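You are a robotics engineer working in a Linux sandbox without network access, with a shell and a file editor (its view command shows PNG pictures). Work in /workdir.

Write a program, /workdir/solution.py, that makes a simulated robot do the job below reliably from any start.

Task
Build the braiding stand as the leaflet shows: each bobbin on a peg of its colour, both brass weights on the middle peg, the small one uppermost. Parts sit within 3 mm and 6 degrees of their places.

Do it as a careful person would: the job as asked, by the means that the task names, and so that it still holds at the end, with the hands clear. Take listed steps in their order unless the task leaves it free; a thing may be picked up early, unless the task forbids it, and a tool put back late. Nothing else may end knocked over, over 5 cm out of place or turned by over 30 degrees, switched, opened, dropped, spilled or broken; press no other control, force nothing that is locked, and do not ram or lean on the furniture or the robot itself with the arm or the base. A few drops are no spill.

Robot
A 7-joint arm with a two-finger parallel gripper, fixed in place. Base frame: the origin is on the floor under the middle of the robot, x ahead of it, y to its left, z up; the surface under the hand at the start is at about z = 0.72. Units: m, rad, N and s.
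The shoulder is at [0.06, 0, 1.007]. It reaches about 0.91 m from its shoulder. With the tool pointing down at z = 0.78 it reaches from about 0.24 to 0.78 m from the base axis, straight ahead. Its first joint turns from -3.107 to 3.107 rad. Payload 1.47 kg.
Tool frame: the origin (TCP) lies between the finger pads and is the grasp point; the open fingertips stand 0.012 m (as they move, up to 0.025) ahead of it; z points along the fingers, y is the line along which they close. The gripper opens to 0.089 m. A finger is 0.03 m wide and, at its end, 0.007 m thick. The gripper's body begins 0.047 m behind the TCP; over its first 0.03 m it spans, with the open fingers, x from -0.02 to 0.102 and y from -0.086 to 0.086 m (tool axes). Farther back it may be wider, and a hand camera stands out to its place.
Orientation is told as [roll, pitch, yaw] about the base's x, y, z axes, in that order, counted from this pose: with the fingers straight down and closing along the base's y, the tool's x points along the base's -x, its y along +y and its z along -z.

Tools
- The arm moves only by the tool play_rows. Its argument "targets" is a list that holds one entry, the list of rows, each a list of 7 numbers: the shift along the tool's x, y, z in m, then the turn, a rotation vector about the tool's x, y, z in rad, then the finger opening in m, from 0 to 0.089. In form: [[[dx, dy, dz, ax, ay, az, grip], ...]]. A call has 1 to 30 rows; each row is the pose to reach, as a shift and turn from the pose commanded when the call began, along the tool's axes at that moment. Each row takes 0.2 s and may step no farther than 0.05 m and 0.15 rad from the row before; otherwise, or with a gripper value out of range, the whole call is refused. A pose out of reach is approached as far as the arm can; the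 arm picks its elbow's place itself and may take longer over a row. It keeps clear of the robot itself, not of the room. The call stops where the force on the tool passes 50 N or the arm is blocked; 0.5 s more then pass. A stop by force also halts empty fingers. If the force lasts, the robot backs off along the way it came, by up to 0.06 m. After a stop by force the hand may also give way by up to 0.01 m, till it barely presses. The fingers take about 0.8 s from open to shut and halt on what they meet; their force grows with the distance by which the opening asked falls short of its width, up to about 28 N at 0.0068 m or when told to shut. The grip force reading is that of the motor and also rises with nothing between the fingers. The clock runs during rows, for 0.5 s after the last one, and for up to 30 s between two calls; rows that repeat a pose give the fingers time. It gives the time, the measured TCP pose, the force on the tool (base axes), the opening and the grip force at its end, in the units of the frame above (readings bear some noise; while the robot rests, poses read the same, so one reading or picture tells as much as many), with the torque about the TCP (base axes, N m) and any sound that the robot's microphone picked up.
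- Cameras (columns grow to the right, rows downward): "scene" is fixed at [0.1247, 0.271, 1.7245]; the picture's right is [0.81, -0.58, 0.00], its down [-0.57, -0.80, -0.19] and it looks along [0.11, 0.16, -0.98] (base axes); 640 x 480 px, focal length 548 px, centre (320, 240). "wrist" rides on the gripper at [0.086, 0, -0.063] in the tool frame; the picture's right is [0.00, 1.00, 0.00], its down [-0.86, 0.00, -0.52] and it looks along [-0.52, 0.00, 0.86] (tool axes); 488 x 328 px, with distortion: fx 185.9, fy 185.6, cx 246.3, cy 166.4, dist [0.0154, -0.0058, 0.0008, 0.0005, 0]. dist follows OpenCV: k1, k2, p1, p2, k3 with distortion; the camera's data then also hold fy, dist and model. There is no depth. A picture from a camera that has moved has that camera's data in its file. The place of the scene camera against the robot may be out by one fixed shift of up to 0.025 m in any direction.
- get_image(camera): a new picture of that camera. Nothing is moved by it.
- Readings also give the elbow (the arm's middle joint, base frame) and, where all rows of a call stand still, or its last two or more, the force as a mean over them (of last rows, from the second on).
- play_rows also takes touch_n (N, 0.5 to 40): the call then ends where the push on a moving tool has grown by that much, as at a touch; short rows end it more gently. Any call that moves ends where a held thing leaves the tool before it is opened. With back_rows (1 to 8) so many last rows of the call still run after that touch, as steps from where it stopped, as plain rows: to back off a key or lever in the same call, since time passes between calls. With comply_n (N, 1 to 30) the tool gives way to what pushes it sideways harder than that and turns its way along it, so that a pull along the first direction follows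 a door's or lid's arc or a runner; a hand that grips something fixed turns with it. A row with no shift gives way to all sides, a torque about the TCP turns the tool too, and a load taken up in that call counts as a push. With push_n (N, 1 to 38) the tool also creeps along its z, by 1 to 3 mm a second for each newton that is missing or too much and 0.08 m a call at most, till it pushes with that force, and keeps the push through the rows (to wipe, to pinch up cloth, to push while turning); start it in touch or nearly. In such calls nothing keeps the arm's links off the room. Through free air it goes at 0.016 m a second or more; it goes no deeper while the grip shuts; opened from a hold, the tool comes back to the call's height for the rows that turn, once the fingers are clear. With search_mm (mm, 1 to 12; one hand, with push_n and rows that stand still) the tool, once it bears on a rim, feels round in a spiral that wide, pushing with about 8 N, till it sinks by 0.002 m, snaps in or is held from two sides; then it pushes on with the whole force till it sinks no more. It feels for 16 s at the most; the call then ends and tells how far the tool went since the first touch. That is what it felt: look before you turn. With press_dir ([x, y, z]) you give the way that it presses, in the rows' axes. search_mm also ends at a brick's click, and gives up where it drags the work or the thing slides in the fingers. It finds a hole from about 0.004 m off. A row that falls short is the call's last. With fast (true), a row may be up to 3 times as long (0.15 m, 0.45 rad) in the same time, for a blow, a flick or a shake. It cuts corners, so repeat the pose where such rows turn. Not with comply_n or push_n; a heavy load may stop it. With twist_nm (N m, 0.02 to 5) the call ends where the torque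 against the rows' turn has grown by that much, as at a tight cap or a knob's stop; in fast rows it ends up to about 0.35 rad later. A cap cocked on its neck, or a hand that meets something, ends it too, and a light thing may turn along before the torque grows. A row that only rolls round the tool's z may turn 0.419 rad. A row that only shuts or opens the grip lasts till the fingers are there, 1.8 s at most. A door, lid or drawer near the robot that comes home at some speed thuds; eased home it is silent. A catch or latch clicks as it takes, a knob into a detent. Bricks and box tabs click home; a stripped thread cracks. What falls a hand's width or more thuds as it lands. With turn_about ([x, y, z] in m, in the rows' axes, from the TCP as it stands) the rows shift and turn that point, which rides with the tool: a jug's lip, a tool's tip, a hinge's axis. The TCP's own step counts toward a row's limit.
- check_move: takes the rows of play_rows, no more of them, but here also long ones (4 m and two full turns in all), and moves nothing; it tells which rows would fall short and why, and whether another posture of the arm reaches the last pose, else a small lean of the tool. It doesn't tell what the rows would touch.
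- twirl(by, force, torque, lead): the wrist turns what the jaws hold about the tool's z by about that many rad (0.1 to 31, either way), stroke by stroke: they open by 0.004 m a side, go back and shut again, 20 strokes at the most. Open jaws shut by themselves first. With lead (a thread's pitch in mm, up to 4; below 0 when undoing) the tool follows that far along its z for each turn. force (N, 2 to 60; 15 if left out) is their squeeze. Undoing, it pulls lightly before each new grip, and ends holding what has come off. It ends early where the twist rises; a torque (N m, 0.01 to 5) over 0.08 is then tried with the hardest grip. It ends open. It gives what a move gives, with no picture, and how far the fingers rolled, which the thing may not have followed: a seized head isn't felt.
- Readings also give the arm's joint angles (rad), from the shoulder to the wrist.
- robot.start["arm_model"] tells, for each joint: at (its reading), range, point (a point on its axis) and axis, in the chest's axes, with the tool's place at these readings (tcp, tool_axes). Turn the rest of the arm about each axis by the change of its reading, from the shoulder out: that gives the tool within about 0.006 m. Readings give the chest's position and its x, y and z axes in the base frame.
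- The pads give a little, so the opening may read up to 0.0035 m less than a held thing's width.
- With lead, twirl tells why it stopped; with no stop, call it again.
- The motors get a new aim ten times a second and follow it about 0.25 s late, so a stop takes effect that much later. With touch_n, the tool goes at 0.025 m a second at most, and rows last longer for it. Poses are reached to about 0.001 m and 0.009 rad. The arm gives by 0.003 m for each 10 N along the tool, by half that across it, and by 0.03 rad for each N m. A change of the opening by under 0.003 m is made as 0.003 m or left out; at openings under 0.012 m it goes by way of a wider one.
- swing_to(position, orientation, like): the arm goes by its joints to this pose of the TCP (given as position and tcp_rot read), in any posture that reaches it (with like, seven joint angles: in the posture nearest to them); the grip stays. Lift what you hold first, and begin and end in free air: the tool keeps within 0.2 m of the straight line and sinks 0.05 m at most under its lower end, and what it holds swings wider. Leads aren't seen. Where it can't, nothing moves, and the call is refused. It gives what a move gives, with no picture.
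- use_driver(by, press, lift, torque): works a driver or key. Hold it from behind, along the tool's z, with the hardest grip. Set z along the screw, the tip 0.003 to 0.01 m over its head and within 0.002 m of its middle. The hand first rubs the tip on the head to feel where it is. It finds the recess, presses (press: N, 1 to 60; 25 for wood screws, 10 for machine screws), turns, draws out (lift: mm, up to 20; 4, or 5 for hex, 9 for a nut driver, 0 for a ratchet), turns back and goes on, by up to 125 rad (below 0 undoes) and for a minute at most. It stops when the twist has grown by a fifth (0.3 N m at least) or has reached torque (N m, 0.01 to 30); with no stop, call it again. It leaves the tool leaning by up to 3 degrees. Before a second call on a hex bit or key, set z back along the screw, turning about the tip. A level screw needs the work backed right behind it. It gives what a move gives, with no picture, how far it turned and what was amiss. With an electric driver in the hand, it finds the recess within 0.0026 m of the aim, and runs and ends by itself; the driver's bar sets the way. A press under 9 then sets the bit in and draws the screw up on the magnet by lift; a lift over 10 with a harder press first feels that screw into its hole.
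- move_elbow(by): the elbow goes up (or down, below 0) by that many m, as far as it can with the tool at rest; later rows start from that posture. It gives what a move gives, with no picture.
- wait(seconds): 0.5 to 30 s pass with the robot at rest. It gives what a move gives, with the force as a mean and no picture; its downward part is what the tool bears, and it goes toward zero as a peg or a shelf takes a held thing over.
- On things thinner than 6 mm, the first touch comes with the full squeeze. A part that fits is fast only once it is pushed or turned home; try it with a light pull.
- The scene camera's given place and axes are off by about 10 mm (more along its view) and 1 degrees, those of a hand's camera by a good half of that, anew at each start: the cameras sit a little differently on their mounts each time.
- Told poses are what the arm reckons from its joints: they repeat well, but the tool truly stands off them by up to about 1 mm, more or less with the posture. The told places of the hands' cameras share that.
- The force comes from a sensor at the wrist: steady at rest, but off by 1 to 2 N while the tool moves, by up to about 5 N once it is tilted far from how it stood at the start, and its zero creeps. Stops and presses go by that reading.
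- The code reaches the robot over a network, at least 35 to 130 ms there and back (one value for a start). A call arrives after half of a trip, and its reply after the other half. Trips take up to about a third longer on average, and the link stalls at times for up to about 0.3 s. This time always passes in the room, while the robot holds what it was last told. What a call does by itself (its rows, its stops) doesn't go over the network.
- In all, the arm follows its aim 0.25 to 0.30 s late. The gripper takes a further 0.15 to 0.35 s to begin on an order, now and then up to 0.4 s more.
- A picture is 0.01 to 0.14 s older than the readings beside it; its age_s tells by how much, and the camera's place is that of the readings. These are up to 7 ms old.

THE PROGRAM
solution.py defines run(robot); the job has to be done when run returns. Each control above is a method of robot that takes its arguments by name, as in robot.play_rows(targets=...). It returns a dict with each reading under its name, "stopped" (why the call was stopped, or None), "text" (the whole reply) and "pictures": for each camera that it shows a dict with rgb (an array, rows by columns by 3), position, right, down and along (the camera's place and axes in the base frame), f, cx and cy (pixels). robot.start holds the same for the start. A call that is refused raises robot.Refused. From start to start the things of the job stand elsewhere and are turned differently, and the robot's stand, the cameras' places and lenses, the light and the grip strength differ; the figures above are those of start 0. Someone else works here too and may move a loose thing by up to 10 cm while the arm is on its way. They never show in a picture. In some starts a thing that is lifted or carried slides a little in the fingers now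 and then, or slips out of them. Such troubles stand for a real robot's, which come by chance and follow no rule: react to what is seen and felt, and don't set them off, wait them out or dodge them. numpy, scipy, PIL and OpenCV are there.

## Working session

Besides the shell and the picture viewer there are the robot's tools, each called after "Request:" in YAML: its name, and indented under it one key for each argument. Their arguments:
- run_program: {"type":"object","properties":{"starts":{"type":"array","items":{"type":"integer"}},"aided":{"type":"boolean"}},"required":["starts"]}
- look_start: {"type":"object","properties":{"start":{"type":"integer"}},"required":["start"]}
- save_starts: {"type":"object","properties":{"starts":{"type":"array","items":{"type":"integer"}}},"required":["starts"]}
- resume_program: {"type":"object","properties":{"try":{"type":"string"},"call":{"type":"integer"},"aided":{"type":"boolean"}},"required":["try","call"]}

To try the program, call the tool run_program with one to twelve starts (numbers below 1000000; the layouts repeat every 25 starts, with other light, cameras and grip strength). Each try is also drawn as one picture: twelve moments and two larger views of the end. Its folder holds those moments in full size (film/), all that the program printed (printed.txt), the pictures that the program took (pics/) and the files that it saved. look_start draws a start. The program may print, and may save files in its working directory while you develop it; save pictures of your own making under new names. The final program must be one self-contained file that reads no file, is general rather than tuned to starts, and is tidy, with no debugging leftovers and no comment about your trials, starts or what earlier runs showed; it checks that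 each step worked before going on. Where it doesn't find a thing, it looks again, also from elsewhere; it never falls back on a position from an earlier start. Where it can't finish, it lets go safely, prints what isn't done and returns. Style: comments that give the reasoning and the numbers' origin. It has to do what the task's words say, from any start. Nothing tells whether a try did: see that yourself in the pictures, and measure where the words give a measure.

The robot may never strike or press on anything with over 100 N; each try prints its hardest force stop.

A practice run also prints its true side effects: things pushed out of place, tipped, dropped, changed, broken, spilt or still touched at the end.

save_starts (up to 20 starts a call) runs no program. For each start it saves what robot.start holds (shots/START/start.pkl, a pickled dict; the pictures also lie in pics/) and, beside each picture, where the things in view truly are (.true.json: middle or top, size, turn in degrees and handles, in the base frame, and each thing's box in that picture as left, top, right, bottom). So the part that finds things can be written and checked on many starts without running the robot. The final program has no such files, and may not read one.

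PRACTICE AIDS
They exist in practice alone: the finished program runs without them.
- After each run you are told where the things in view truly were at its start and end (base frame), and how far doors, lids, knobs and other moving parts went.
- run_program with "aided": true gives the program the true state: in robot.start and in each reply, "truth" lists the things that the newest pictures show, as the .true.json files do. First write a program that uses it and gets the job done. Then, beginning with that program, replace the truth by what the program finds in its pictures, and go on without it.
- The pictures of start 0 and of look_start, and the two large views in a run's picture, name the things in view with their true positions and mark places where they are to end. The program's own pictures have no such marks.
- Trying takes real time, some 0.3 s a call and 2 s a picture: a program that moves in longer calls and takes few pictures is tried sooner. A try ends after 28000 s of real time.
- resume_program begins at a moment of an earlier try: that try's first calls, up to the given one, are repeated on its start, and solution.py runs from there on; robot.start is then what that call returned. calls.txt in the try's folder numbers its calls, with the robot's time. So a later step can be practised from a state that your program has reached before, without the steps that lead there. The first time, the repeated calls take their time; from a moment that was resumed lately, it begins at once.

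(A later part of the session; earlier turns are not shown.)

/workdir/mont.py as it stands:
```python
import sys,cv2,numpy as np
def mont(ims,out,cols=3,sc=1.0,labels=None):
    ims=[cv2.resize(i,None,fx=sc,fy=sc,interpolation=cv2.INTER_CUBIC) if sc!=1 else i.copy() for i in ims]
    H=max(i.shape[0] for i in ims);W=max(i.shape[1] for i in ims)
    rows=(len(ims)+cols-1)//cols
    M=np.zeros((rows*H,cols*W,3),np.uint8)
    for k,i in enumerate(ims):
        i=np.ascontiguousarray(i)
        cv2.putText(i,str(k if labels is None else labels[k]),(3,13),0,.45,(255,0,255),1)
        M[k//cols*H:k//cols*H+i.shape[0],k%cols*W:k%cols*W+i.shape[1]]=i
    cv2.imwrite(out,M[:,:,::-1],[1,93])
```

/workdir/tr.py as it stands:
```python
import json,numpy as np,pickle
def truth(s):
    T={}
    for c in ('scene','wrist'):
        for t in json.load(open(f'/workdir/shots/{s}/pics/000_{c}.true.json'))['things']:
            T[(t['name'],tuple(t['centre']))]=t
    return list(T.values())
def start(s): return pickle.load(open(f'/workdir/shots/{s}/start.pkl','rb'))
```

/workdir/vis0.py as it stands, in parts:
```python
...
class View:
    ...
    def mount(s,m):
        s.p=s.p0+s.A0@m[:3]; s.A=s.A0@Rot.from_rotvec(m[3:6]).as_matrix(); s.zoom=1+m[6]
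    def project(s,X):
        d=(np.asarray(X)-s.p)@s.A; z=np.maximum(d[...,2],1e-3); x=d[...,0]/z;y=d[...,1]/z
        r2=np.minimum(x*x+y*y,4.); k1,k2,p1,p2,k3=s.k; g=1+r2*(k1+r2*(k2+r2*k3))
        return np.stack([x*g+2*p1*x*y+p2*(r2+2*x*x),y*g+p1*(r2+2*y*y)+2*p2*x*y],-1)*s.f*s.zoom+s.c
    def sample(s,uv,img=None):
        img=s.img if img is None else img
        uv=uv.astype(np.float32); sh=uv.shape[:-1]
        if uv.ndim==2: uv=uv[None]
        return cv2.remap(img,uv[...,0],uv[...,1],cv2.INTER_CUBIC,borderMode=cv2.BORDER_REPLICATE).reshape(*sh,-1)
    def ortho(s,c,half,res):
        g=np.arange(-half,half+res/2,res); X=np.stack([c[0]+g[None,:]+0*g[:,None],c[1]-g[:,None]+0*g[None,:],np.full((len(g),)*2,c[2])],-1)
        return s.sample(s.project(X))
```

View /workdir/v/a.jpg

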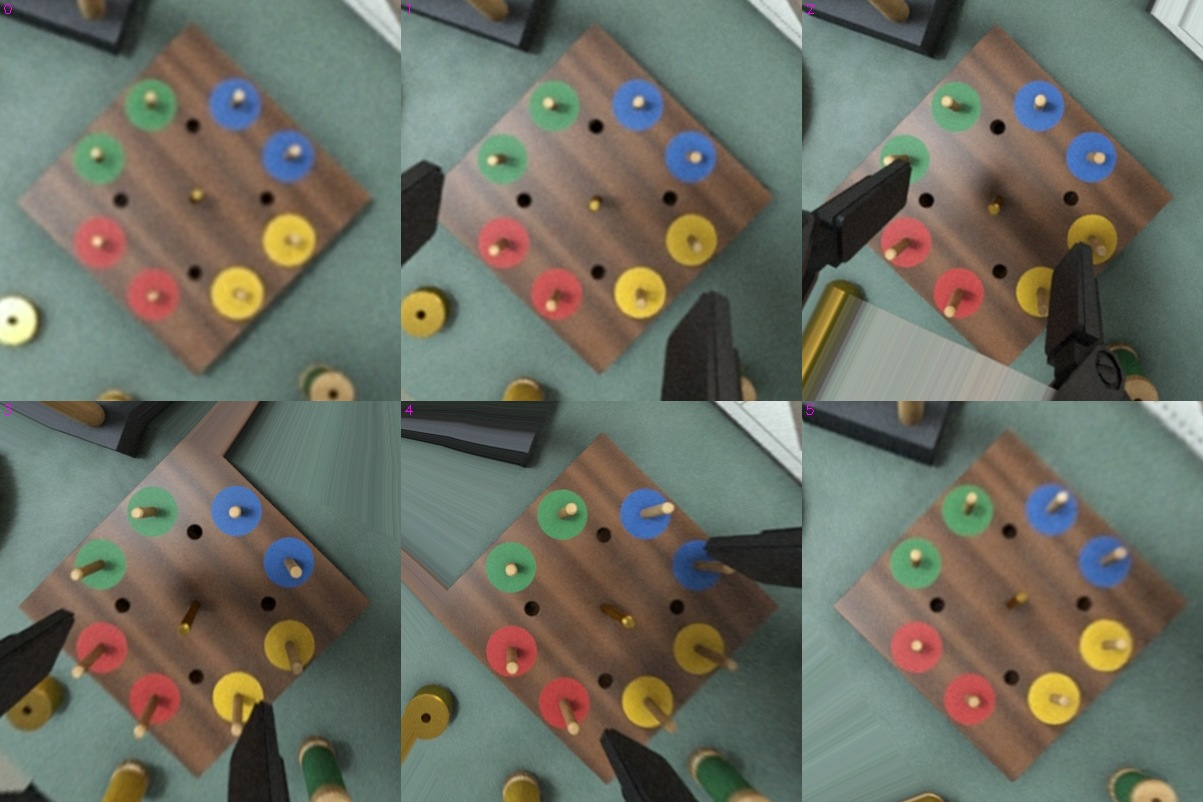

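```bash
cd /workdir; cat >> vis0.py <<'E'
def circle(c,r,n=32,axes=None):
    a=np.arange(n)*2*np.pi/n; U=np.column_stack([np.cos(a),np.sin(a),0*a]); T=np.column_stack([-np.sin(a),np.cos(a),0*a])
    if axes is not None: U=U@axes.T;T=T@axes.T
    return c+r*U,T
def edges(v,X,T,reach):
    uv=v.project(X); t=v.project(X+1e-4*T)-uv; t/=np.linalg.norm(t,axis=1,keepdims=True)+1e-12
    n=np.column_stack([t[:,1],-t[:,0]]); s=np.arange(-reach-1,reach+1.01,.25)
    pr=sum(v.sample(uv[:,None]+s[None,:,None]*n[:,None]+k*t[:,None]) for k in (-.7,0,.7))/3
    g=np.linalg.norm(pr[:,8:]-pr[:,:-8],axis=2); s=s[4:-4]
    i=g.argmax(1); j=np.clip(i,2,len(s)-3); k=np.arange(len(X))
    a,b,c=g[k,j-2],g[k,j],g[k,j+2]; off=s[j]+.5*np.clip(.5*(a-c)/np.minimum(a-2*b+c,-1e-6),-1,1)
    H,W=v.img.shape[:2]
    ok=(i==j)&(b>12)&(uv>3).all(1)&(uv<[W-4,H-4]).all(1)
    return uv+off[:,None]*n,n,ok
E
cat > geo.py <<'E'
from vis0 import *; from mont import *; import pickle
L=pickle.load(open('runs/004_start0/log.pkl','rb'))
V=[View(l['pic']) for l in L if l['cam']=='wrist'][:6]
def model(x):
    cx,cy,yaw,z,R,r,Rs,rs,half=x[:9]; out=[]
    for k in range(8):
        a=yaw+np.pi/8+k*np.pi/4; out.append(circle(np.array([cx+R*np.cos(a),cy+R*np.sin(a),z]),r,32))
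    for k in range(4):
        a=yaw+np.pi/4+k*np.pi/2; out.append(circle(np.array([cx+Rs*np.cos(a),cy+Rs*np.sin(a),z]),rs,16))
    for k in range(4):
        a=yaw+k*np.pi/2; u=np.array([np.cos(a),np.sin(a),0]);t=np.array([-u[1],u[0],0])
        out.append((np.array([cx,cy,z])+half*u+np.linspace(-.09,.09,20)[:,None]*t,np.tile(t,(20,1))))
    return np.vstack([o[0] for o in out]),np.vstack([o[1] for o in out])
x=np.r_[.282,.475,np.radians(-44),.742,.082,.02,.058,.006,.1,np.zeros(7),np.zeros(6*len(V))]
def setv(x):
    for i,v in enumerate(V): v.mount(x[9:16]+np.r_[x[16+6*i:22+6*i],0])
for reach in (7,5,3,2,2):
    setv(x); X,T=model(x); E=[edges(v,X,T,reach) for v in V]
    def res(x):
        setv(x); X,_=model(x)
        return np.concatenate([((v.project(X)-e[0])*e[1]).sum(1)[e[2]] for v,e in zip(V,E)]+[x[16:]/np.tile([.001]*3+[.002]*3,len(V))*.5,[x[15]*100]])
    r=least_squares(res,x,loss='cauchy',f_scale=reach/7,x_scale=.001); x=r.x
    print(np.median(np.abs(r.fun)),x[:9].round(5),(x[9:16]*1e3).round(2))
print((x[16:].reshape(-1,6)*1e3).round(2)); setv(x)
pickle.dump(x,open('geo.pkl','wb'))
# peg tops
cx,cy,yaw,z,R=x[:5]
for name,pts in (('peg',[(cx+R*np.cos(yaw+np.pi/8+k*np.pi/4),cy+R*np.sin(yaw+np.pi/8+k*np.pi/4)) for k in range(8)]),('mid',[(cx,cy)])):
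  ims=[]
  for zz in (.766,.768,.770,.772,.774,.776):
    for v,p in ((V[4],pts[-1]),(V[3],pts[-1]),(V[4],pts[len(pts)//2]),(V[2],pts[len(pts)//3])):
        o=np.clip(v.ortho([*p,zz],.0125,.0001),0,255).astype(np.uint8); cv2.circle(o,(125,125),35,(255,0,0),1); ims.append(o)
  mont([ims[4*j+i] for i in range(4) for j in range(6)],f'v/{name}.jpg',6,.7)
a=cv2.imread('v/peg.jpg');b=cv2.imread('v/mid.jpg');cv2.imwrite('v/a.jpg',np.vstack([a,b[:350]]))
E
python3 geo.py
```

```text
0.9040829315635609 [ 0.28199  0.47524 -0.80709  0.74484  0.08366  0.02018  0.0594   0.0051
  0.10169] [ 2.67 -1.52 -6.12 -0.94  1.23 33.52 -7.69]
0.6853051999582788 [ 0.28247  0.47479 -0.78751  0.74606  0.08339  0.02006  0.05921  0.00593
  0.10139] [ 3.38 -1.66 -8.09 -2.52  1.93 14.79 -1.21]
0.5315994622735181 [ 0.28253  0.47469 -0.78288  0.74601  0.0836   0.01988  0.05936  0.00594
  0.10162] [ 3.15 -1.84 -8.7  -3.36  3.61 10.52  0.22]
0.34786230364398596 [ 0.28254  0.47454 -0.7801   0.74611  0.08368  0.01945  0.05942  0.00594
  0.10175] [ 2.88 -1.71 -8.99 -3.42  4.91  7.88  0.29]
0.310342421700876 [ 0.2825   0.47454 -0.78212  0.74618  0.0837   0.01924  0.05944  0.00594
  0.10178] [ 3.05 -1.74 -9.05 -3.6   4.21  9.81 -0.02]
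[[-0.04  0.02  0.15 -0.25 -0.21  0.27]
 [ 0.21 -0.12 -0.05  0.38  0.21  0.1 ]
 [ 0.25  0.06  0.02  0.72 -0.07  0.2 ]
 [-0.64  0.1   0.12  0.24 -0.15 -1.83]
 [ 0.1  -0.32 -0.12 -0.48 -3.27 -0.05]
 [-0.18  0.21 -0.12 -0.54  0.96  0.02]]
```

View /workdir/v/a.jpg

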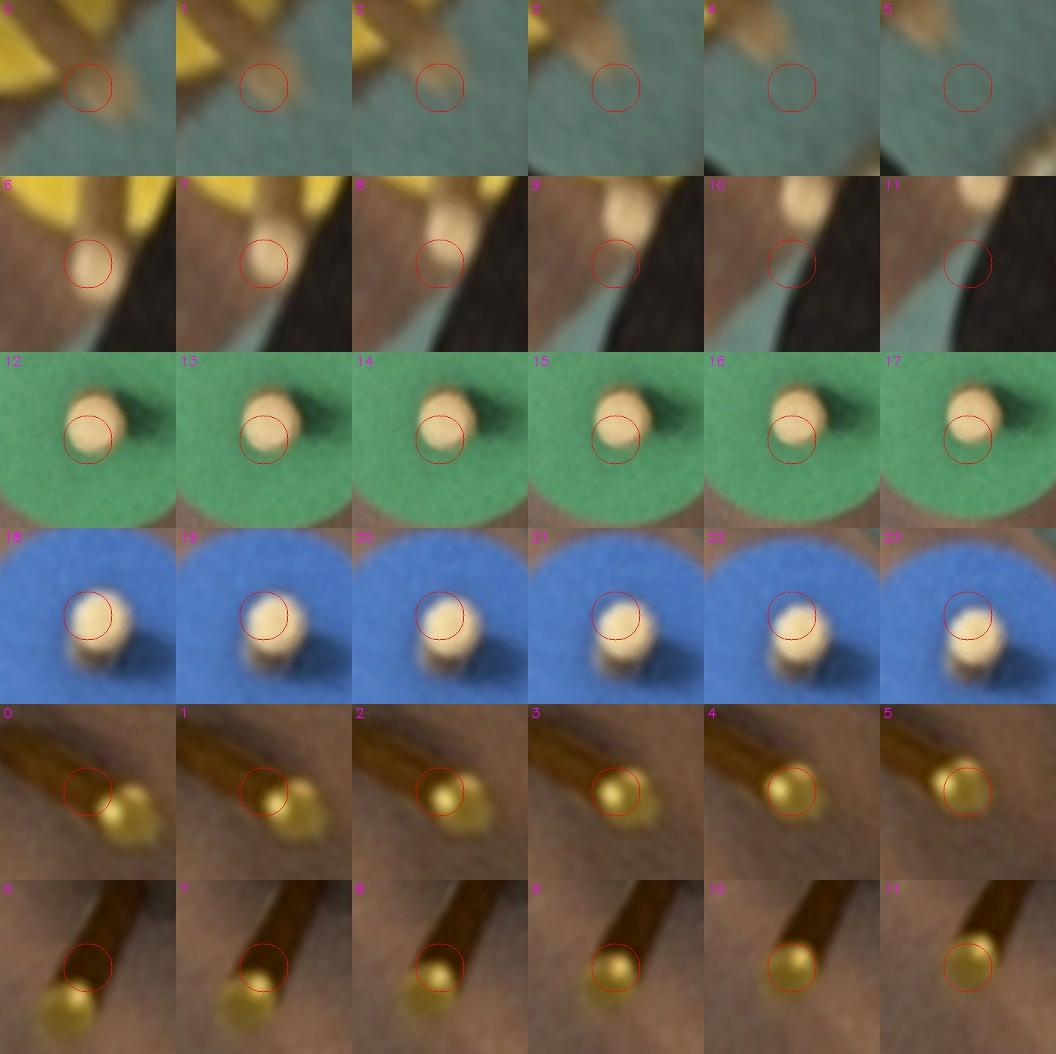

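```bash
cd /workdir; cat > geo.py <<'E'
from vis0 import *; from mont import *; import pickle
L=pickle.load(open('runs/004_start0/log.pkl','rb'))
V=[View(l['pic']) for l in L if l['cam']=='wrist'][:6]
def pegs(x):
    cx,cy,yaw,z,R,r,Rs,rs,half,b=x[:10]
    return [np.array([cx+R*np.cos(a),cy+R*np.sin(a),z]) for k in range(4) for a in (yaw+k*np.pi/2-b,yaw+k*np.pi/2+b)]
def model(x):
    cx,cy,yaw,z,R,r,Rs,rs,half,b=x[:10]; out=[circle(p,r,32) for p in pegs(x)]
    for k in range(4):
        a=yaw+np.pi/4+k*np.pi/2; out.append(circle(np.array([cx+Rs*np.cos(a),cy+Rs*np.sin(a),z]),rs,16))
    for k in range(4):
        a=yaw+k*np.pi/2; u=np.array([np.cos(a),np.sin(a),0]);t=np.array([-u[1],u[0],0])
        out.append((np.array([cx,cy,z])+half*u+np.linspace(-.09,.09,20)[:,None]*t,np.tile(t,(20,1))))
    return np.vstack([o[0] for o in out]),np.vstack([o[1] for o in out])
x=np.r_[.282,.475,np.radians(-44),.746,.084,.02,.059,.006,.102,.41,np.zeros(7),np.zeros(6*len(V))]
def setv(x):
    for i,v in enumerate(V): v.mount(x[10:17]+np.r_[x[17+6*i:23+6*i],0])
for reach in (7,5,3,2,2,2):
    setv(x); X,T=model(x); E=[edges(v,X,T,reach) for v in V]
    def res(x):
        setv(x); X,_=model(x)
        return np.concatenate([((v.project(X)-e[0])*e[1]).sum(1)[e[2]] for v,e in zip(V,E)]+[x[17:]/np.tile([.001]*3+[.002]*3,len(V))*.3,[x[16]*10]])
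    r=least_squares(res,x,loss='cauchy',f_scale=reach/7,x_scale=.001); x=r.x
print(np.median(np.abs(r.fun)),x[:10].round(5),np.degrees(x[9]),(x[10:17]*1e3).round(2))
print((x[17:].reshape(-1,6)*1e3).round(2)); setv(x)
pickle.dump(x,open('geo.pkl','wb'))
P=pegs(x)
# peg tops: circle fit across views
for name,pts,z0 in (('peg',P,.768),('mid',[np.array([x[0],x[1],0])],.774)):
  y=np.array([z0,.004])
  def m(y): 
    o=[circle(np.array([*p[:2],y[0]]),y[1],16) for p in pts]; return np.vstack([a[0] for a in o]),np.vstack([a[1] for a in o])
  for reach in (3,2,2):
    X,T=m(y);E=[edges(v,X,T,reach) for v in V[2:5]]
    y=least_squares(lambda y:np.concatenate([((v.project(m(y)[0])-e[0])*e[1]).sum(1)[e[2]] for v,e in zip(V[2:5],E)]),y,loss='cauchy',f_scale=.3,x_scale=.001).x
  print(name,y)
mount=x[10:17]
V=[View(l['pic']) for l in L if l['cam']=='wrist']
for v in V: v.mount(mount)
def fit(name,m,y,VV,reaches=(5,3,2,2)):
  y=np.array(y,float)
  for reach in reaches:
    X,T=m(y);E=[edges(v,X,T,reach) for v in VV]
    r=least_squares(lambda y:np.concatenate([((v.project(m(y)[0])-e[0])*e[1]).sum(1)[e[2]] for v,e in zip(VV,E)]),y,loss='cauchy',f_scale=reach/7,x_scale=.001);y=r.x
  print(name,y.round(5),np.median(np.abs(r.fun))); return y
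def cat(o): return np.vstack([a[0] for a in o]),np.vstack([a[1] for a in o])
fit('top',lambda y:cat([circle(y[:3],y[3],64),circle(y[:3],y[4],32)]+[circle(y[:3]+y[5]*np.array([np.cos(y[7]+k*np.pi/2),np.sin(y[7]+k*np.pi/2),0]),y[6],16) for k in range(4)]),[.017,.564,.752,.081,.027,.0594,.006,np.radians(-31+45)],[V[1],V[9],V[10],V[11]])
fit('bobbin',lambda y:cat([circle(y[:3],y[3],32),circle(y[:3],y[4],16)]),[.39,.319,.756,.017,.0045],[V[3],V[4],V[13],V[14],V[15]],(3,2,2))
fit('large',lambda y:cat([circle(y[:3],y[3],32),circle(y[:3],y[4],16)]),[.132,.376,.733,.02,.004],[V[1],V[4],V[13]],(3,2,2))
ims=[]
for i in (7,8,9,6,10,1):
    o=np.clip(V[i].ortho([.18,.667,.914],.07,.0003),0,255).astype(np.uint8)
    for p in ([.138,.65],[.158,.707],[.202,.627],[.222,.684]): cv2.circle(o,(int((p[0]-.11)/.0003),int((.737-p[1])/.0003)),19,(255,0,0),1)
    ims.append(o)
mont(ims,'v/a.jpg',3)
E
python3 geo.py
```

```text
0.1294575315700346 [ 0.2824   0.47482 -0.78461  0.74678  0.08347  0.02052  0.05924  0.00593
  0.10146  0.36722] 21.04002987162846 [ 3.21 -1.83 -9.79 -3.67  2.64 12.15  3.93]
[[ 0.13 -0.31  0.03  0.22 -0.47  0.53]
 [ 0.31  0.2  -0.16  1.58  0.18  0.38]
 [ 0.22  0.11  0.07  0.98  0.23  0.35]
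 [-0.73  0.02  0.1  -0.58 -0.16 -1.73]
 [-0.13 -0.41 -0.01 -1.25 -0.93 -0.76]
 [-0.03  0.35 -0.03 -0.57  1.79  0.43]]
peg [0.76753007 0.00398781]
mid [0.7748312  0.00372523]
top [0.01729 0.56472 0.75412 0.07915 0.02657 0.05939 0.0055  0.23284] 0.2762190802827965
bobbin [0.39119 0.31897 0.75729 0.0171  0.00333] 0.491205947737086
large [0.13165 0.37751 0.73415 0.01991 0.00334] 0.29948608261810505
```

View /workdir/v/a.jpg

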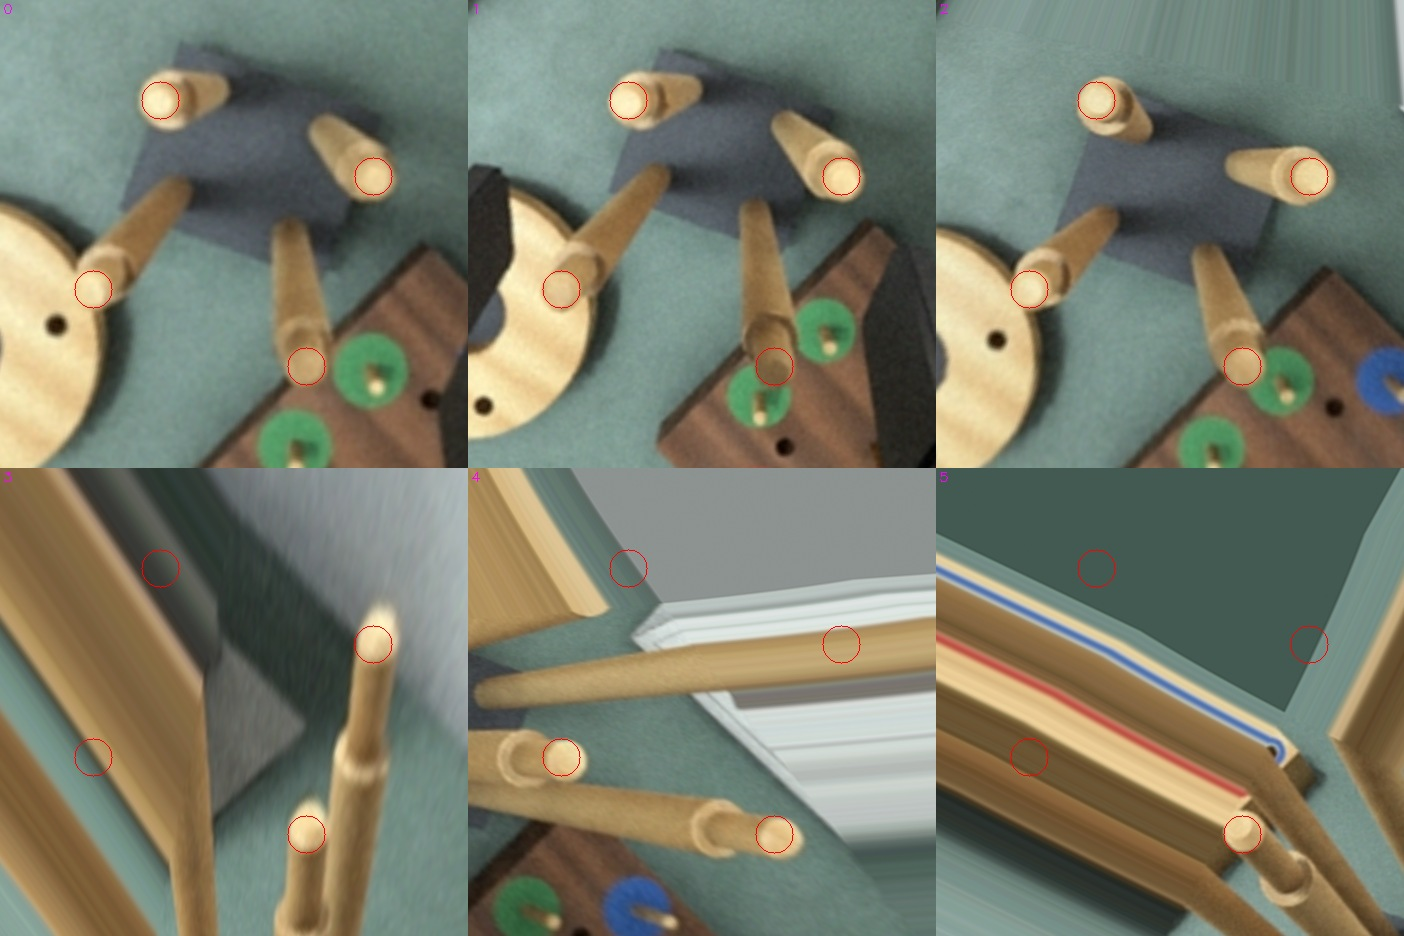

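```bash
cd /workdir
python3 -c "
from mont import *;import pickle
L=pickle.load(open('runs/004_start0/log.pkl','rb'))
W=[l['pic']['rgb'] for l in L if l['cam']=='wrist']
g=lambda a:(255*(a/255.)**.6).astype(np.uint8)
mont([g(W[15][180:290,185:295]),g(W[17][180:290,185:295]),W[15][130:240,0:110],W[10][40:150,370:480],W[4][20:130,0:110],W[11][80:190,190:300]],'v/a.jpg',3,4.5)
"
```

```text
(no output)
```

View /workdir/v/a.jpg

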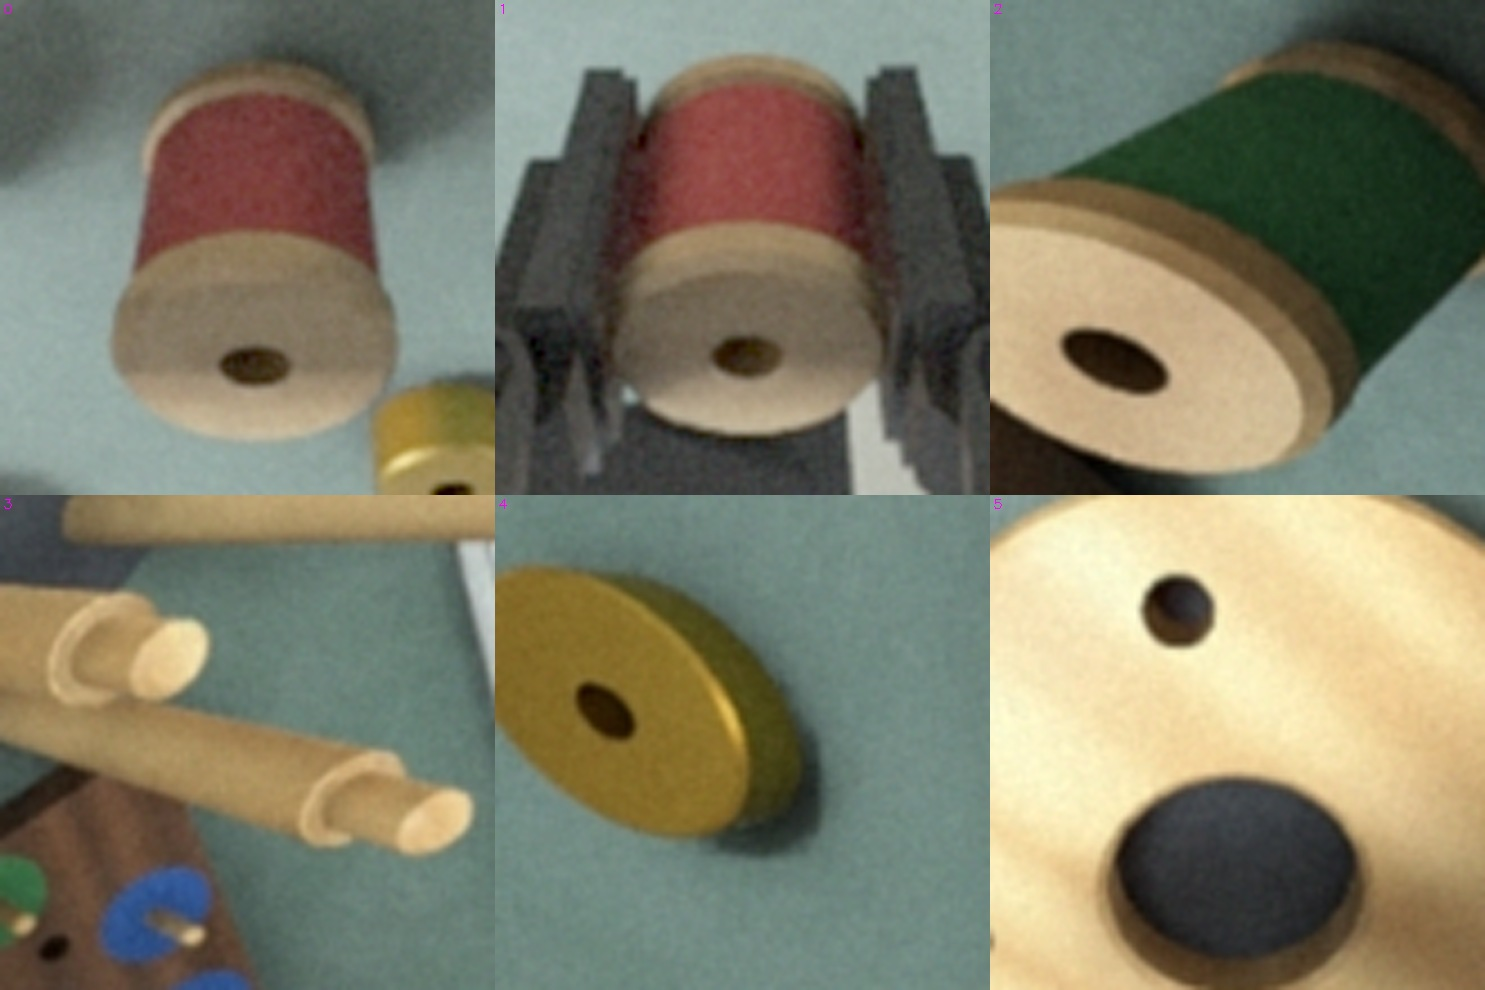

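```bash
cd /workdir; cat > arm1.py <<'E'
import numpy as np, cv2, pickle, json
from scipy.spatial.transform import Rotation as Rot
R0=np.diag([-1.,1.,-1.])
def tool_axes(h,t=0.):
    x=np.array([np.cos(t)*np.cos(h),np.cos(t)*np.sin(h),np.sin(t)])
    z=np.array([np.sin(t)*np.cos(h),np.sin(t)*np.sin(h),-np.cos(t)])
    return np.column_stack([x,np.cross(z,x),z])
class Arm:
    def __init__(s,robot):
        s.r=robot; s.take(robot.start); s.grip=0.089; s.log=[]; s.P,s.Q=s.p,s.R
    def take(s,d):
        s.d=d; s.p=np.array(d['position']); s.R=Rot.from_euler('xyz',d['tcp_rot']).as_matrix()@R0
        s.q=np.array(d['joint angles']); s.f=np.array(d['wrist_force'])
        return d
    def go(s,p,R=None,g=None,step=0.04,say='',**k):
        p=np.array(p,float); R=s.Q if R is None else R
        if g is not None: s.grip=g
        for _ in range(5):
            w=Rot.from_matrix(s.Q.T@R).as_rotvec()
            n=int(max(1,np.ceil(np.linalg.norm(p-s.P)/step-1e-6),np.ceil(np.linalg.norm(w)/0.14))); m=min(n,30)
            rows=[[*map(float,s.Q.T@(p-s.P)*i/n),*map(float,w*i/n),s.grip] for i in range(1,m+1)]
            d=s.take(s.r.play_rows(targets=[rows],**k))
            s.P=s.P+(p-s.P)*m/n; s.Q=s.Q@Rot.from_rotvec(w*m/n).as_matrix()
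            if d['stopped']: s.P,s.Q=s.p,s.R; break
            if n<=30: break
        if say or d['stopped']: print(say,'err',((s.p-p)*1e3).round(1),(Rot.from_matrix(s.R@R.T).as_rotvec()*1e3).round(0),'F',s.f,d['wrist_torque'],'w',d['gripper_width'],d['stopped'],'t',d['time'])
        return d
    def fix(s,p,say=''):
        s.go(s.P+p-s.p,say=say)
    def look(s,cam='wrist',tag=''):
        d=s.r.get_image(camera=cam); P=d['pictures'][cam]
        s.log.append(dict(tag=tag,cam=cam,pic=P,p=s.p,R=s.R,truth=d.get('truth'),w=d['gripper_width']))
        return P
    def save(s): pickle.dump(s.log,open('log.pkl','wb'))
E
cat arm1.py > solution.py; cat >> solution.py <<'E'
def run(robot):
    a=Arm(robot)
    b=np.array([.2824,.4748,0]); yaw=-.7846; az=np.arctan2(b[1],b[0]-.06)
    U=lambda t:np.array([np.cos(t),np.sin(t),0]); Z=np.array([0,0,1.])
    a.go([.3,.3,1.0],tool_axes(az+1.5))
    c=np.array([.3908,.3190,0]); R=tool_axes(az-.2,.44); off=-.006*R[:,2]
    a.go(c+Z*.85,R,g=.05); a.go(c+Z*.744+off,say='at',touch_n=10); a.look(tag='open')
    a.go(a.P,g=0,say='grip'); grab=a.p-c-Z*.72; a.look(tag='held')
    a.go(a.P+Z*.08); 
    peg=b+.0838*U(yaw-.367)
    a.go(peg+grab+Z*.80); a.look(tag='over')
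    for dx,dy in ((0,0),(1,0),(0,1),(2,0),(0,-2),(-3,0),(0,3)):
        o=(dx*U(az-.2)+dy*U(az-.2+np.pi/2))*1e-3
        p=peg+grab+o
        a.go(p+Z*.772); a.fix(p+Z*.772); print('off',dx,dy,((a.p-p-Z*.772)*1e3).round(1))
        a.go(a.P-Z*.03,step=.001,touch_n=5,say='  down'); print('  bottom z',(a.p-grab).round(4)[2], ((a.p-p)[:2]*1e3).round(1))
        if (a.p-grab)[2]>.76:
            d=robot.play_rows(targets=[[[0,0,0,0,0,0,0.]]*3],push_n=10,search_mm=5,press_dir=[float(v) for v in a.Q.T@-Z]); a.take(d); a.P,a.Q=a.p,a.R
            print('  search',d['stopped'],(a.p-grab).round(4)[2], ((a.p-p)[:2]*1e3).round(1),a.f,d['time'],[l for l in d['text'].split('\n')[:1]+d['text'].split('\n')[9:] if 'chest' not in l and 'joints' not in l])
        a.go(a.P+Z*(.775-(a.p-grab)[2]),step=.003,say='  up'); a.look(tag='after')
    p=peg+grab
    a.go(p+Z*.772,R);a.go(a.P-Z*.03,step=.001,touch_n=5,say='  down');a.go(a.P,g=.05);a.go(a.P+Z*.1);a.look(tag='done')
    a.go(a.P*[1,1,0]+Z*1.0)
    c=np.array([.202,.627,0]); az=np.arctan2(c[1],c[0]-.06); R=tool_axes(az,.44)
    a.go(c+Z*1.0,R,g=.04); a.go(c+Z*.93); a.look(tag='leg');a.go(c+Z*.887-.006*R[:,2],say='at',touch_n=10); a.look(tag='open')
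    a.go(a.P,g=0,say='grip'); grab=a.p-c-Z*.728; a.look(tag='held')
    for k in range(4): a.go(a.P+Z*.01,step=.002,say='pull')
    a.go(a.P+Z*.04)
    s=b+.0594*U(yaw+np.pi*.75)
    a.go(s+grab+Z*.80); a.look(tag='over')
    for dx,dy in ((0,0),(1,0),(0,1),(2,0),(0,-2),(-3,0),(0,3)):
        o=(dx*U(az)+dy*U(az+np.pi/2))*1e-3
        p=s+grab+o
        a.go(p+Z*.752,R); a.fix(p+Z*.752); print('off',dx,dy,((a.p-p-Z*.752)*1e3).round(1),(Rot.from_matrix(a.R@R.T).as_rotvec()*1e3).round(0))
        if dx==dy==0: a.look(tag='close')
        a.go(a.P-Z*.03,step=.001,touch_n=5,say='  down'); print('  bottom z',(a.p-grab).round(4)[2], ((a.p-p)[:2]*1e3).round(1))
        if (a.p-grab)[2]>.74:
            d=robot.play_rows(targets=[[[0,0,0,0,0,0,0.]]*3],push_n=10,search_mm=5,press_dir=[float(v) for v in a.Q.T@-Z]); a.take(d); a.P,a.Q=a.p,a.R
            print('  search',d['stopped'],(a.p-grab).round(4)[2], ((a.p-p)[:2]*1e3).round(1),a.f,d['time'],[l for l in d['text'].split('\n')[:1]+d['text'].split('\n')[9:] if 'chest' not in l and 'joints' not in l])
        a.go(a.P+Z*(.755-(a.p-grab)[2]),step=.003,say='  up'); a.look(tag='after')
    p=s+grab
    a.go(p+Z*.752,R);a.go(a.P-Z*.03,step=.001,touch_n=5,say='  down');a.go(a.P,g=.04);a.go(a.P+Z*.1);a.look(tag='done')
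    a.save()
E
```

```text
(no output)
```

Request:
run_program:
  starts: [0]
  aided: true

```text
start 0: the program crashed; ended at 9 s after 4 calls; force stops 0; side effects: none; picture: runs/006_start0/film.png
truly, at the start (base frame, m): braiding stand base middle [0.282, 0.475, 0.747], turned -45.0 degrees; large counterweight middle [0.132, 0.376, 0.726], turned -17.0 degrees; small counterweight middle [0.361, 0.153, 0.726], turned -127.0 degrees; red braiding bobbin middle [0.407, 0.225, 0.738], turned 155.0 degrees; red braiding bobbin middle [0.561, 0.367, 0.738], turned -135.0 degrees; yellow braiding bobbin middle [0.586, 0.294, 0.738], turned -27.0 degrees; yellow braiding bobbin middle [0.215, 0.298, 0.738], turned -57.0 degrees; blue braiding bobbin middle [0.501, 0.318, 0.738], turned 89.0 degrees; blue braiding bobbin middle [0.264, 0.22, 0.738], turned 33.0 degrees; green braiding bobbin middle [0.503, 0.428, 0.738], turned 48.0 degrees; green braiding bobbin middle [0.39, 0.319, 0.738], turned -133.0 degrees; braiding stand leg middle [0.138, 0.65, 0.821], turned -20.0 degrees; braiding stand leg middle [0.158, 0.707, 0.821], turned -20.0 degrees; braiding stand leg middle [0.202, 0.627, 0.821], turned -20.0 degrees; braiding stand leg middle [0.222, 0.684, 0.821], turned -20.0 degrees; braiding stand top middle [0.017, 0.564, 0.743], turned -31.0 degrees
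truly, at the end (base frame, m): braiding stand base middle [0.282, 0.475, 0.747], turned -45.0 degrees; large counterweight middle [0.132, 0.376, 0.726], turned -17.0 degrees; red braiding bobbin middle [0.561, 0.367, 0.738], turned -135.0 degrees; yellow braiding bobbin middle [0.586, 0.294, 0.738], turned -27.0 degrees; yellow braiding bobbin middle [0.215, 0.298, 0.738], turned -57.0 degrees; blue braiding bobbin middle [0.501, 0.318, 0.738], turned 89.0 degrees; green braiding bobbin middle [0.503, 0.428, 0.738], turned 48.0 degrees; green braiding bobbin middle [0.39, 0.319, 0.738], turned -133.0 degrees; braiding stand leg middle [0.138, 0.65, 0.821], turned -20.0 degrees; braiding stand leg middle [0.158, 0.707, 0.821], turned -20.0 degrees; braiding stand leg middle [0.202, 0.627, 0.821], turned -20.0 degrees; braiding stand leg middle [0.222, 0.684, 0.821], turned -20.0 degrees; braiding stand top middle [0.017, 0.564, 0.743], turned -31.0 degrees; red gear middle [0.534, 0.103, 0.747], turned -45.0 degrees; blue gear middle [0.619, 0.188, 0.735], turned -45.0 degrees; thumb nut middle [0.605, 0.032, 0.727], turned -45.0 degrees
at err [ 0.3 -0.8 -0.5] [-0. -0. -2.] F [-0.2 -0.1 -0.3] [0.04, -0.03, -0.02] w 0.0499 None t 9.4
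Traceback (most recent call last):
  File "solution.py", line 41, in run
    a.go(c+Z*.85,R,g=.05); a.go(c+Z*.744+off,say='at',touch_n=10); a.look(tag='open')
                                                                   ~~~~~~^^^^^^^^^^^^
  File "solution.py", line 32, in look
    s.log.append(dict(tag=tag,cam=cam,pic=P,p=s.p,R=s.R,truth=d.get('truth'),w=d['gripper_width']))
                                                                               ~^^^^^^^^^^^^^^^^^
KeyError: 'gripper_width'
```

```bash
cd /workdir; cat $(ls -d runs/* | tail -1)/printed.txt | cut -c1-420
```

```text
at err [ 0.3 -0.8 -0.5] [-0. -0. -2.] F [-0.2 -0.1 -0.3] [0.04, -0.03, -0.02] w 0.0499 None t 9.4
Traceback (most recent call last):
  File "solution.py", line 41, in run
    a.go(c+Z*.85,R,g=.05); a.go(c+Z*.744+off,say='at',touch_n=10); a.look(tag='open')
                                                                   ~~~~~~^^^^^^^^^^^^
  File "solution.py", line 32, in look
    s.log.append(dict(tag=tag,cam=cam,pic=P,p=s.p,R=s.R,truth=d.get('truth'),w=d['gripper_width']))
                                                                               ~^^^^^^^^^^^^^^^^^
KeyError: 'gripper_width'
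```

```bash
cd /workdir; sed -i "s/truth=d.get('truth'),w=d\['gripper_width'\]/truth=d.get('truth'),w=s.d['gripper_width']/" arm1.py solution.py
```

```text
(no output)
```

Request:
run_program:
  starts: [0]
  aided: true

```text
start 0: the program ran to its end; ended at 259 s after 114 calls; force stops 0; side effects: none; picture: runs/007_start0/film.png
truly, at the start (base frame, m): braiding stand base middle [0.282, 0.475, 0.747], turned -45.0 degrees; large counterweight middle [0.132, 0.376, 0.726], turned -17.0 degrees; small counterweight middle [0.361, 0.153, 0.726], turned -127.0 degrees; red braiding bobbin middle [0.407, 0.225, 0.738], turned 155.0 degrees; red braiding bobbin middle [0.561, 0.367, 0.738], turned -135.0 degrees; yellow braiding bobbin middle [0.586, 0.294, 0.738], turned -27.0 degrees; yellow braiding bobbin middle [0.215, 0.298, 0.738], turned -57.0 degrees; blue braiding bobbin middle [0.501, 0.318, 0.738], turned 89.0 degrees; blue braiding bobbin middle [0.264, 0.22, 0.738], turned 33.0 degrees; green braiding bobbin middle [0.503, 0.428, 0.738], turned 48.0 degrees; green braiding bobbin middle [0.39, 0.319, 0.738], turned -133.0 degrees; braiding stand leg middle [0.138, 0.65, 0.821], turned -20.0 degrees; braiding stand leg middle [0.158, 0.707, 0.821], turned -20.0 degrees; braiding stand leg middle [0.202, 0.627, 0.821], turned -20.0 degrees; braiding stand leg middle [0.222, 0.684, 0.821], turned -20.0 degrees; braiding stand top middle [0.017, 0.564, 0.743], turned -31.0 degrees
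truly, at the end (base frame, m): braiding stand base middle [0.278, 0.469, 0.747], turned -42.0 degrees; large counterweight middle [0.132, 0.376, 0.726], turned -17.0 degrees; small counterweight middle [0.361, 0.153, 0.726], turned -127.0 degrees; red braiding bobbin middle [0.407, 0.225, 0.738], turned 155.0 degrees; red braiding bobbin middle [0.561, 0.367, 0.738], turned -135.0 degrees; yellow braiding bobbin middle [0.586, 0.294, 0.738], turned -27.0 degrees; yellow braiding bobbin middle [0.215, 0.298, 0.738], turned -57.0 degrees; blue braiding bobbin middle [0.501, 0.318, 0.738], turned 89.0 degrees; blue braiding bobbin middle [0.264, 0.22, 0.738], turned 33.0 degrees; green braiding bobbin middle [0.503, 0.428, 0.738], turned 48.0 degrees; green braiding bobbin middle [0.316, 0.395, 0.762], turned -143.0 degrees; braiding stand leg middle [0.138, 0.65, 0.821], turned -20.0 degrees; braiding stand leg middle [0.158, 0.707, 0.821], turned -20.0 degrees; braiding stand leg middle [0.233, 0.454, 0.753], turned -11.0 degrees; braiding stand leg middle [0.222, 0.684, 0.821], turned -20.0 degrees; braiding stand top middle [0.017, 0.564, 0.743], turned -31.0 degrees
.3] [-12. -10.  -3.]
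  down err [ 1.7 -2.1 11.9] [-9. -9. -3.] F [-0.3 -0.2  0.3] [0.11, -0.02, -0.05] w 0.0189 stopped in row 17: the force on the tool changed by as much as was asked; the commanded pose now lies on the row's line, as far along as the tool got t 203.1
  bottom z 0.741 [0.5 0.2]
  search None 0.739 [ 3.2 -4.2] [-1.8  0.9  7.7] 220.3 ['time: 220.3', 'elbow: [0.0901, 0.1021, 1.285]', 'the tool went since the first touch: [0.0026, -0.0049, -0.0015]']
  up err [ 1.  -3.3 -6.6] [-18.  -6.  -1.] F [ 0.  -0.6 -0.6] [0.1, 0.01, -0.03] w 0.0189 None t 222.1
off 2 0 [ 0.  -0.6 -0.4] [-18.  -4.  -2.]
  down err [ 1.  -2.6 11.4] [-17.  -4.  -3.] F [-0.4  0.2  0.7] [0.02, -0.02, -0.05] w 0.0189 stopped in row 18: the force on the tool changed by as much as was asked; the commanded pose now lies on the row's line, as far along as the tool got t 227.8
  bottom z 0.7396 [0.7 0.2]
  up err [-0.2 -0.5 -0.6] [-1. -2.  0.] F [-0.3 -0.4 -0.5] [0.06, -0.03, -0.04] w 0.0189 None t 229.6
off 0 -2 [-0.  -0.2 -1.2] [-4.  1.  2.]
  down err [-0.3  0.7 17.7] [-2.  0.  3.] F [-0.6 -0.2  0.6] [0.09, -0.09, -0.06] w 0.0189 stopped in row 17: the force on the tool changed by as much as was asked; the commanded pose now lies on the row's line, as far along as the tool got t 235.2
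  bottom z 0.7393 [-0.2  0.8]
  up err [ 0.5 -1.1  0. ] [-2.  0.  1.] F [-0.3 -0.2 -0.7] [0.04, -0.03, -0.05] w 0.0189 None t 237.0
off -3 0 [-0.1  0.5  0.1] [-4.  1.  4.]
  down err [ 0.2 -0.7 17.7] [-1.  0.  2.] F [ 0.2 -0.4  0.6] [0.08, 0.02, -0.02] w 0.0189 stopped in row 17: the force on the tool changed by as much as was asked; the commanded pose now lies on the row's line, as far along as the tool got t 242.6
  bottom z 0.7395 [0.1 0.4]
  up err [-0.4 -0.1 -0.2] [-1.  0.  0.] F [-0.3  0.1 -0.6] [0.0, -0.03, -0.05] w 0.0189 None t 244.4
off 0 3 [-0.1 -0.4  0.4] [-2.  0.  2.]
  down err [ 0.5  0.1 17. ] [-1.  0.  2.] F [-0.1  0.1  0.5] [0.07, -0.02, -0.04] w 0.0189 stopped in row 19: the force on the tool changed by as much as was asked; the commanded pose now lies on the row's line, as far along as the tool got t 250.3
  bottom z 0.7395 [0.7 0.3]
  up err [-0.5 -0.8  0. ] [-1.  0.  0.] F [ 0.  -0.2 -0.4] [0.02, 0.01, -0.03] w 0.0189 None t 252.1
  down err [-0.8  0.  17.5] [-1.  0.  2.] F [-0.2  0.3  0.4] [0.04, -0.04, -0.05] w 0.0189 stopped in row 17: the force on the tool changed by as much as was asked; the commanded pose now lies on the row's line, as far along as the tool got t 256.9
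```

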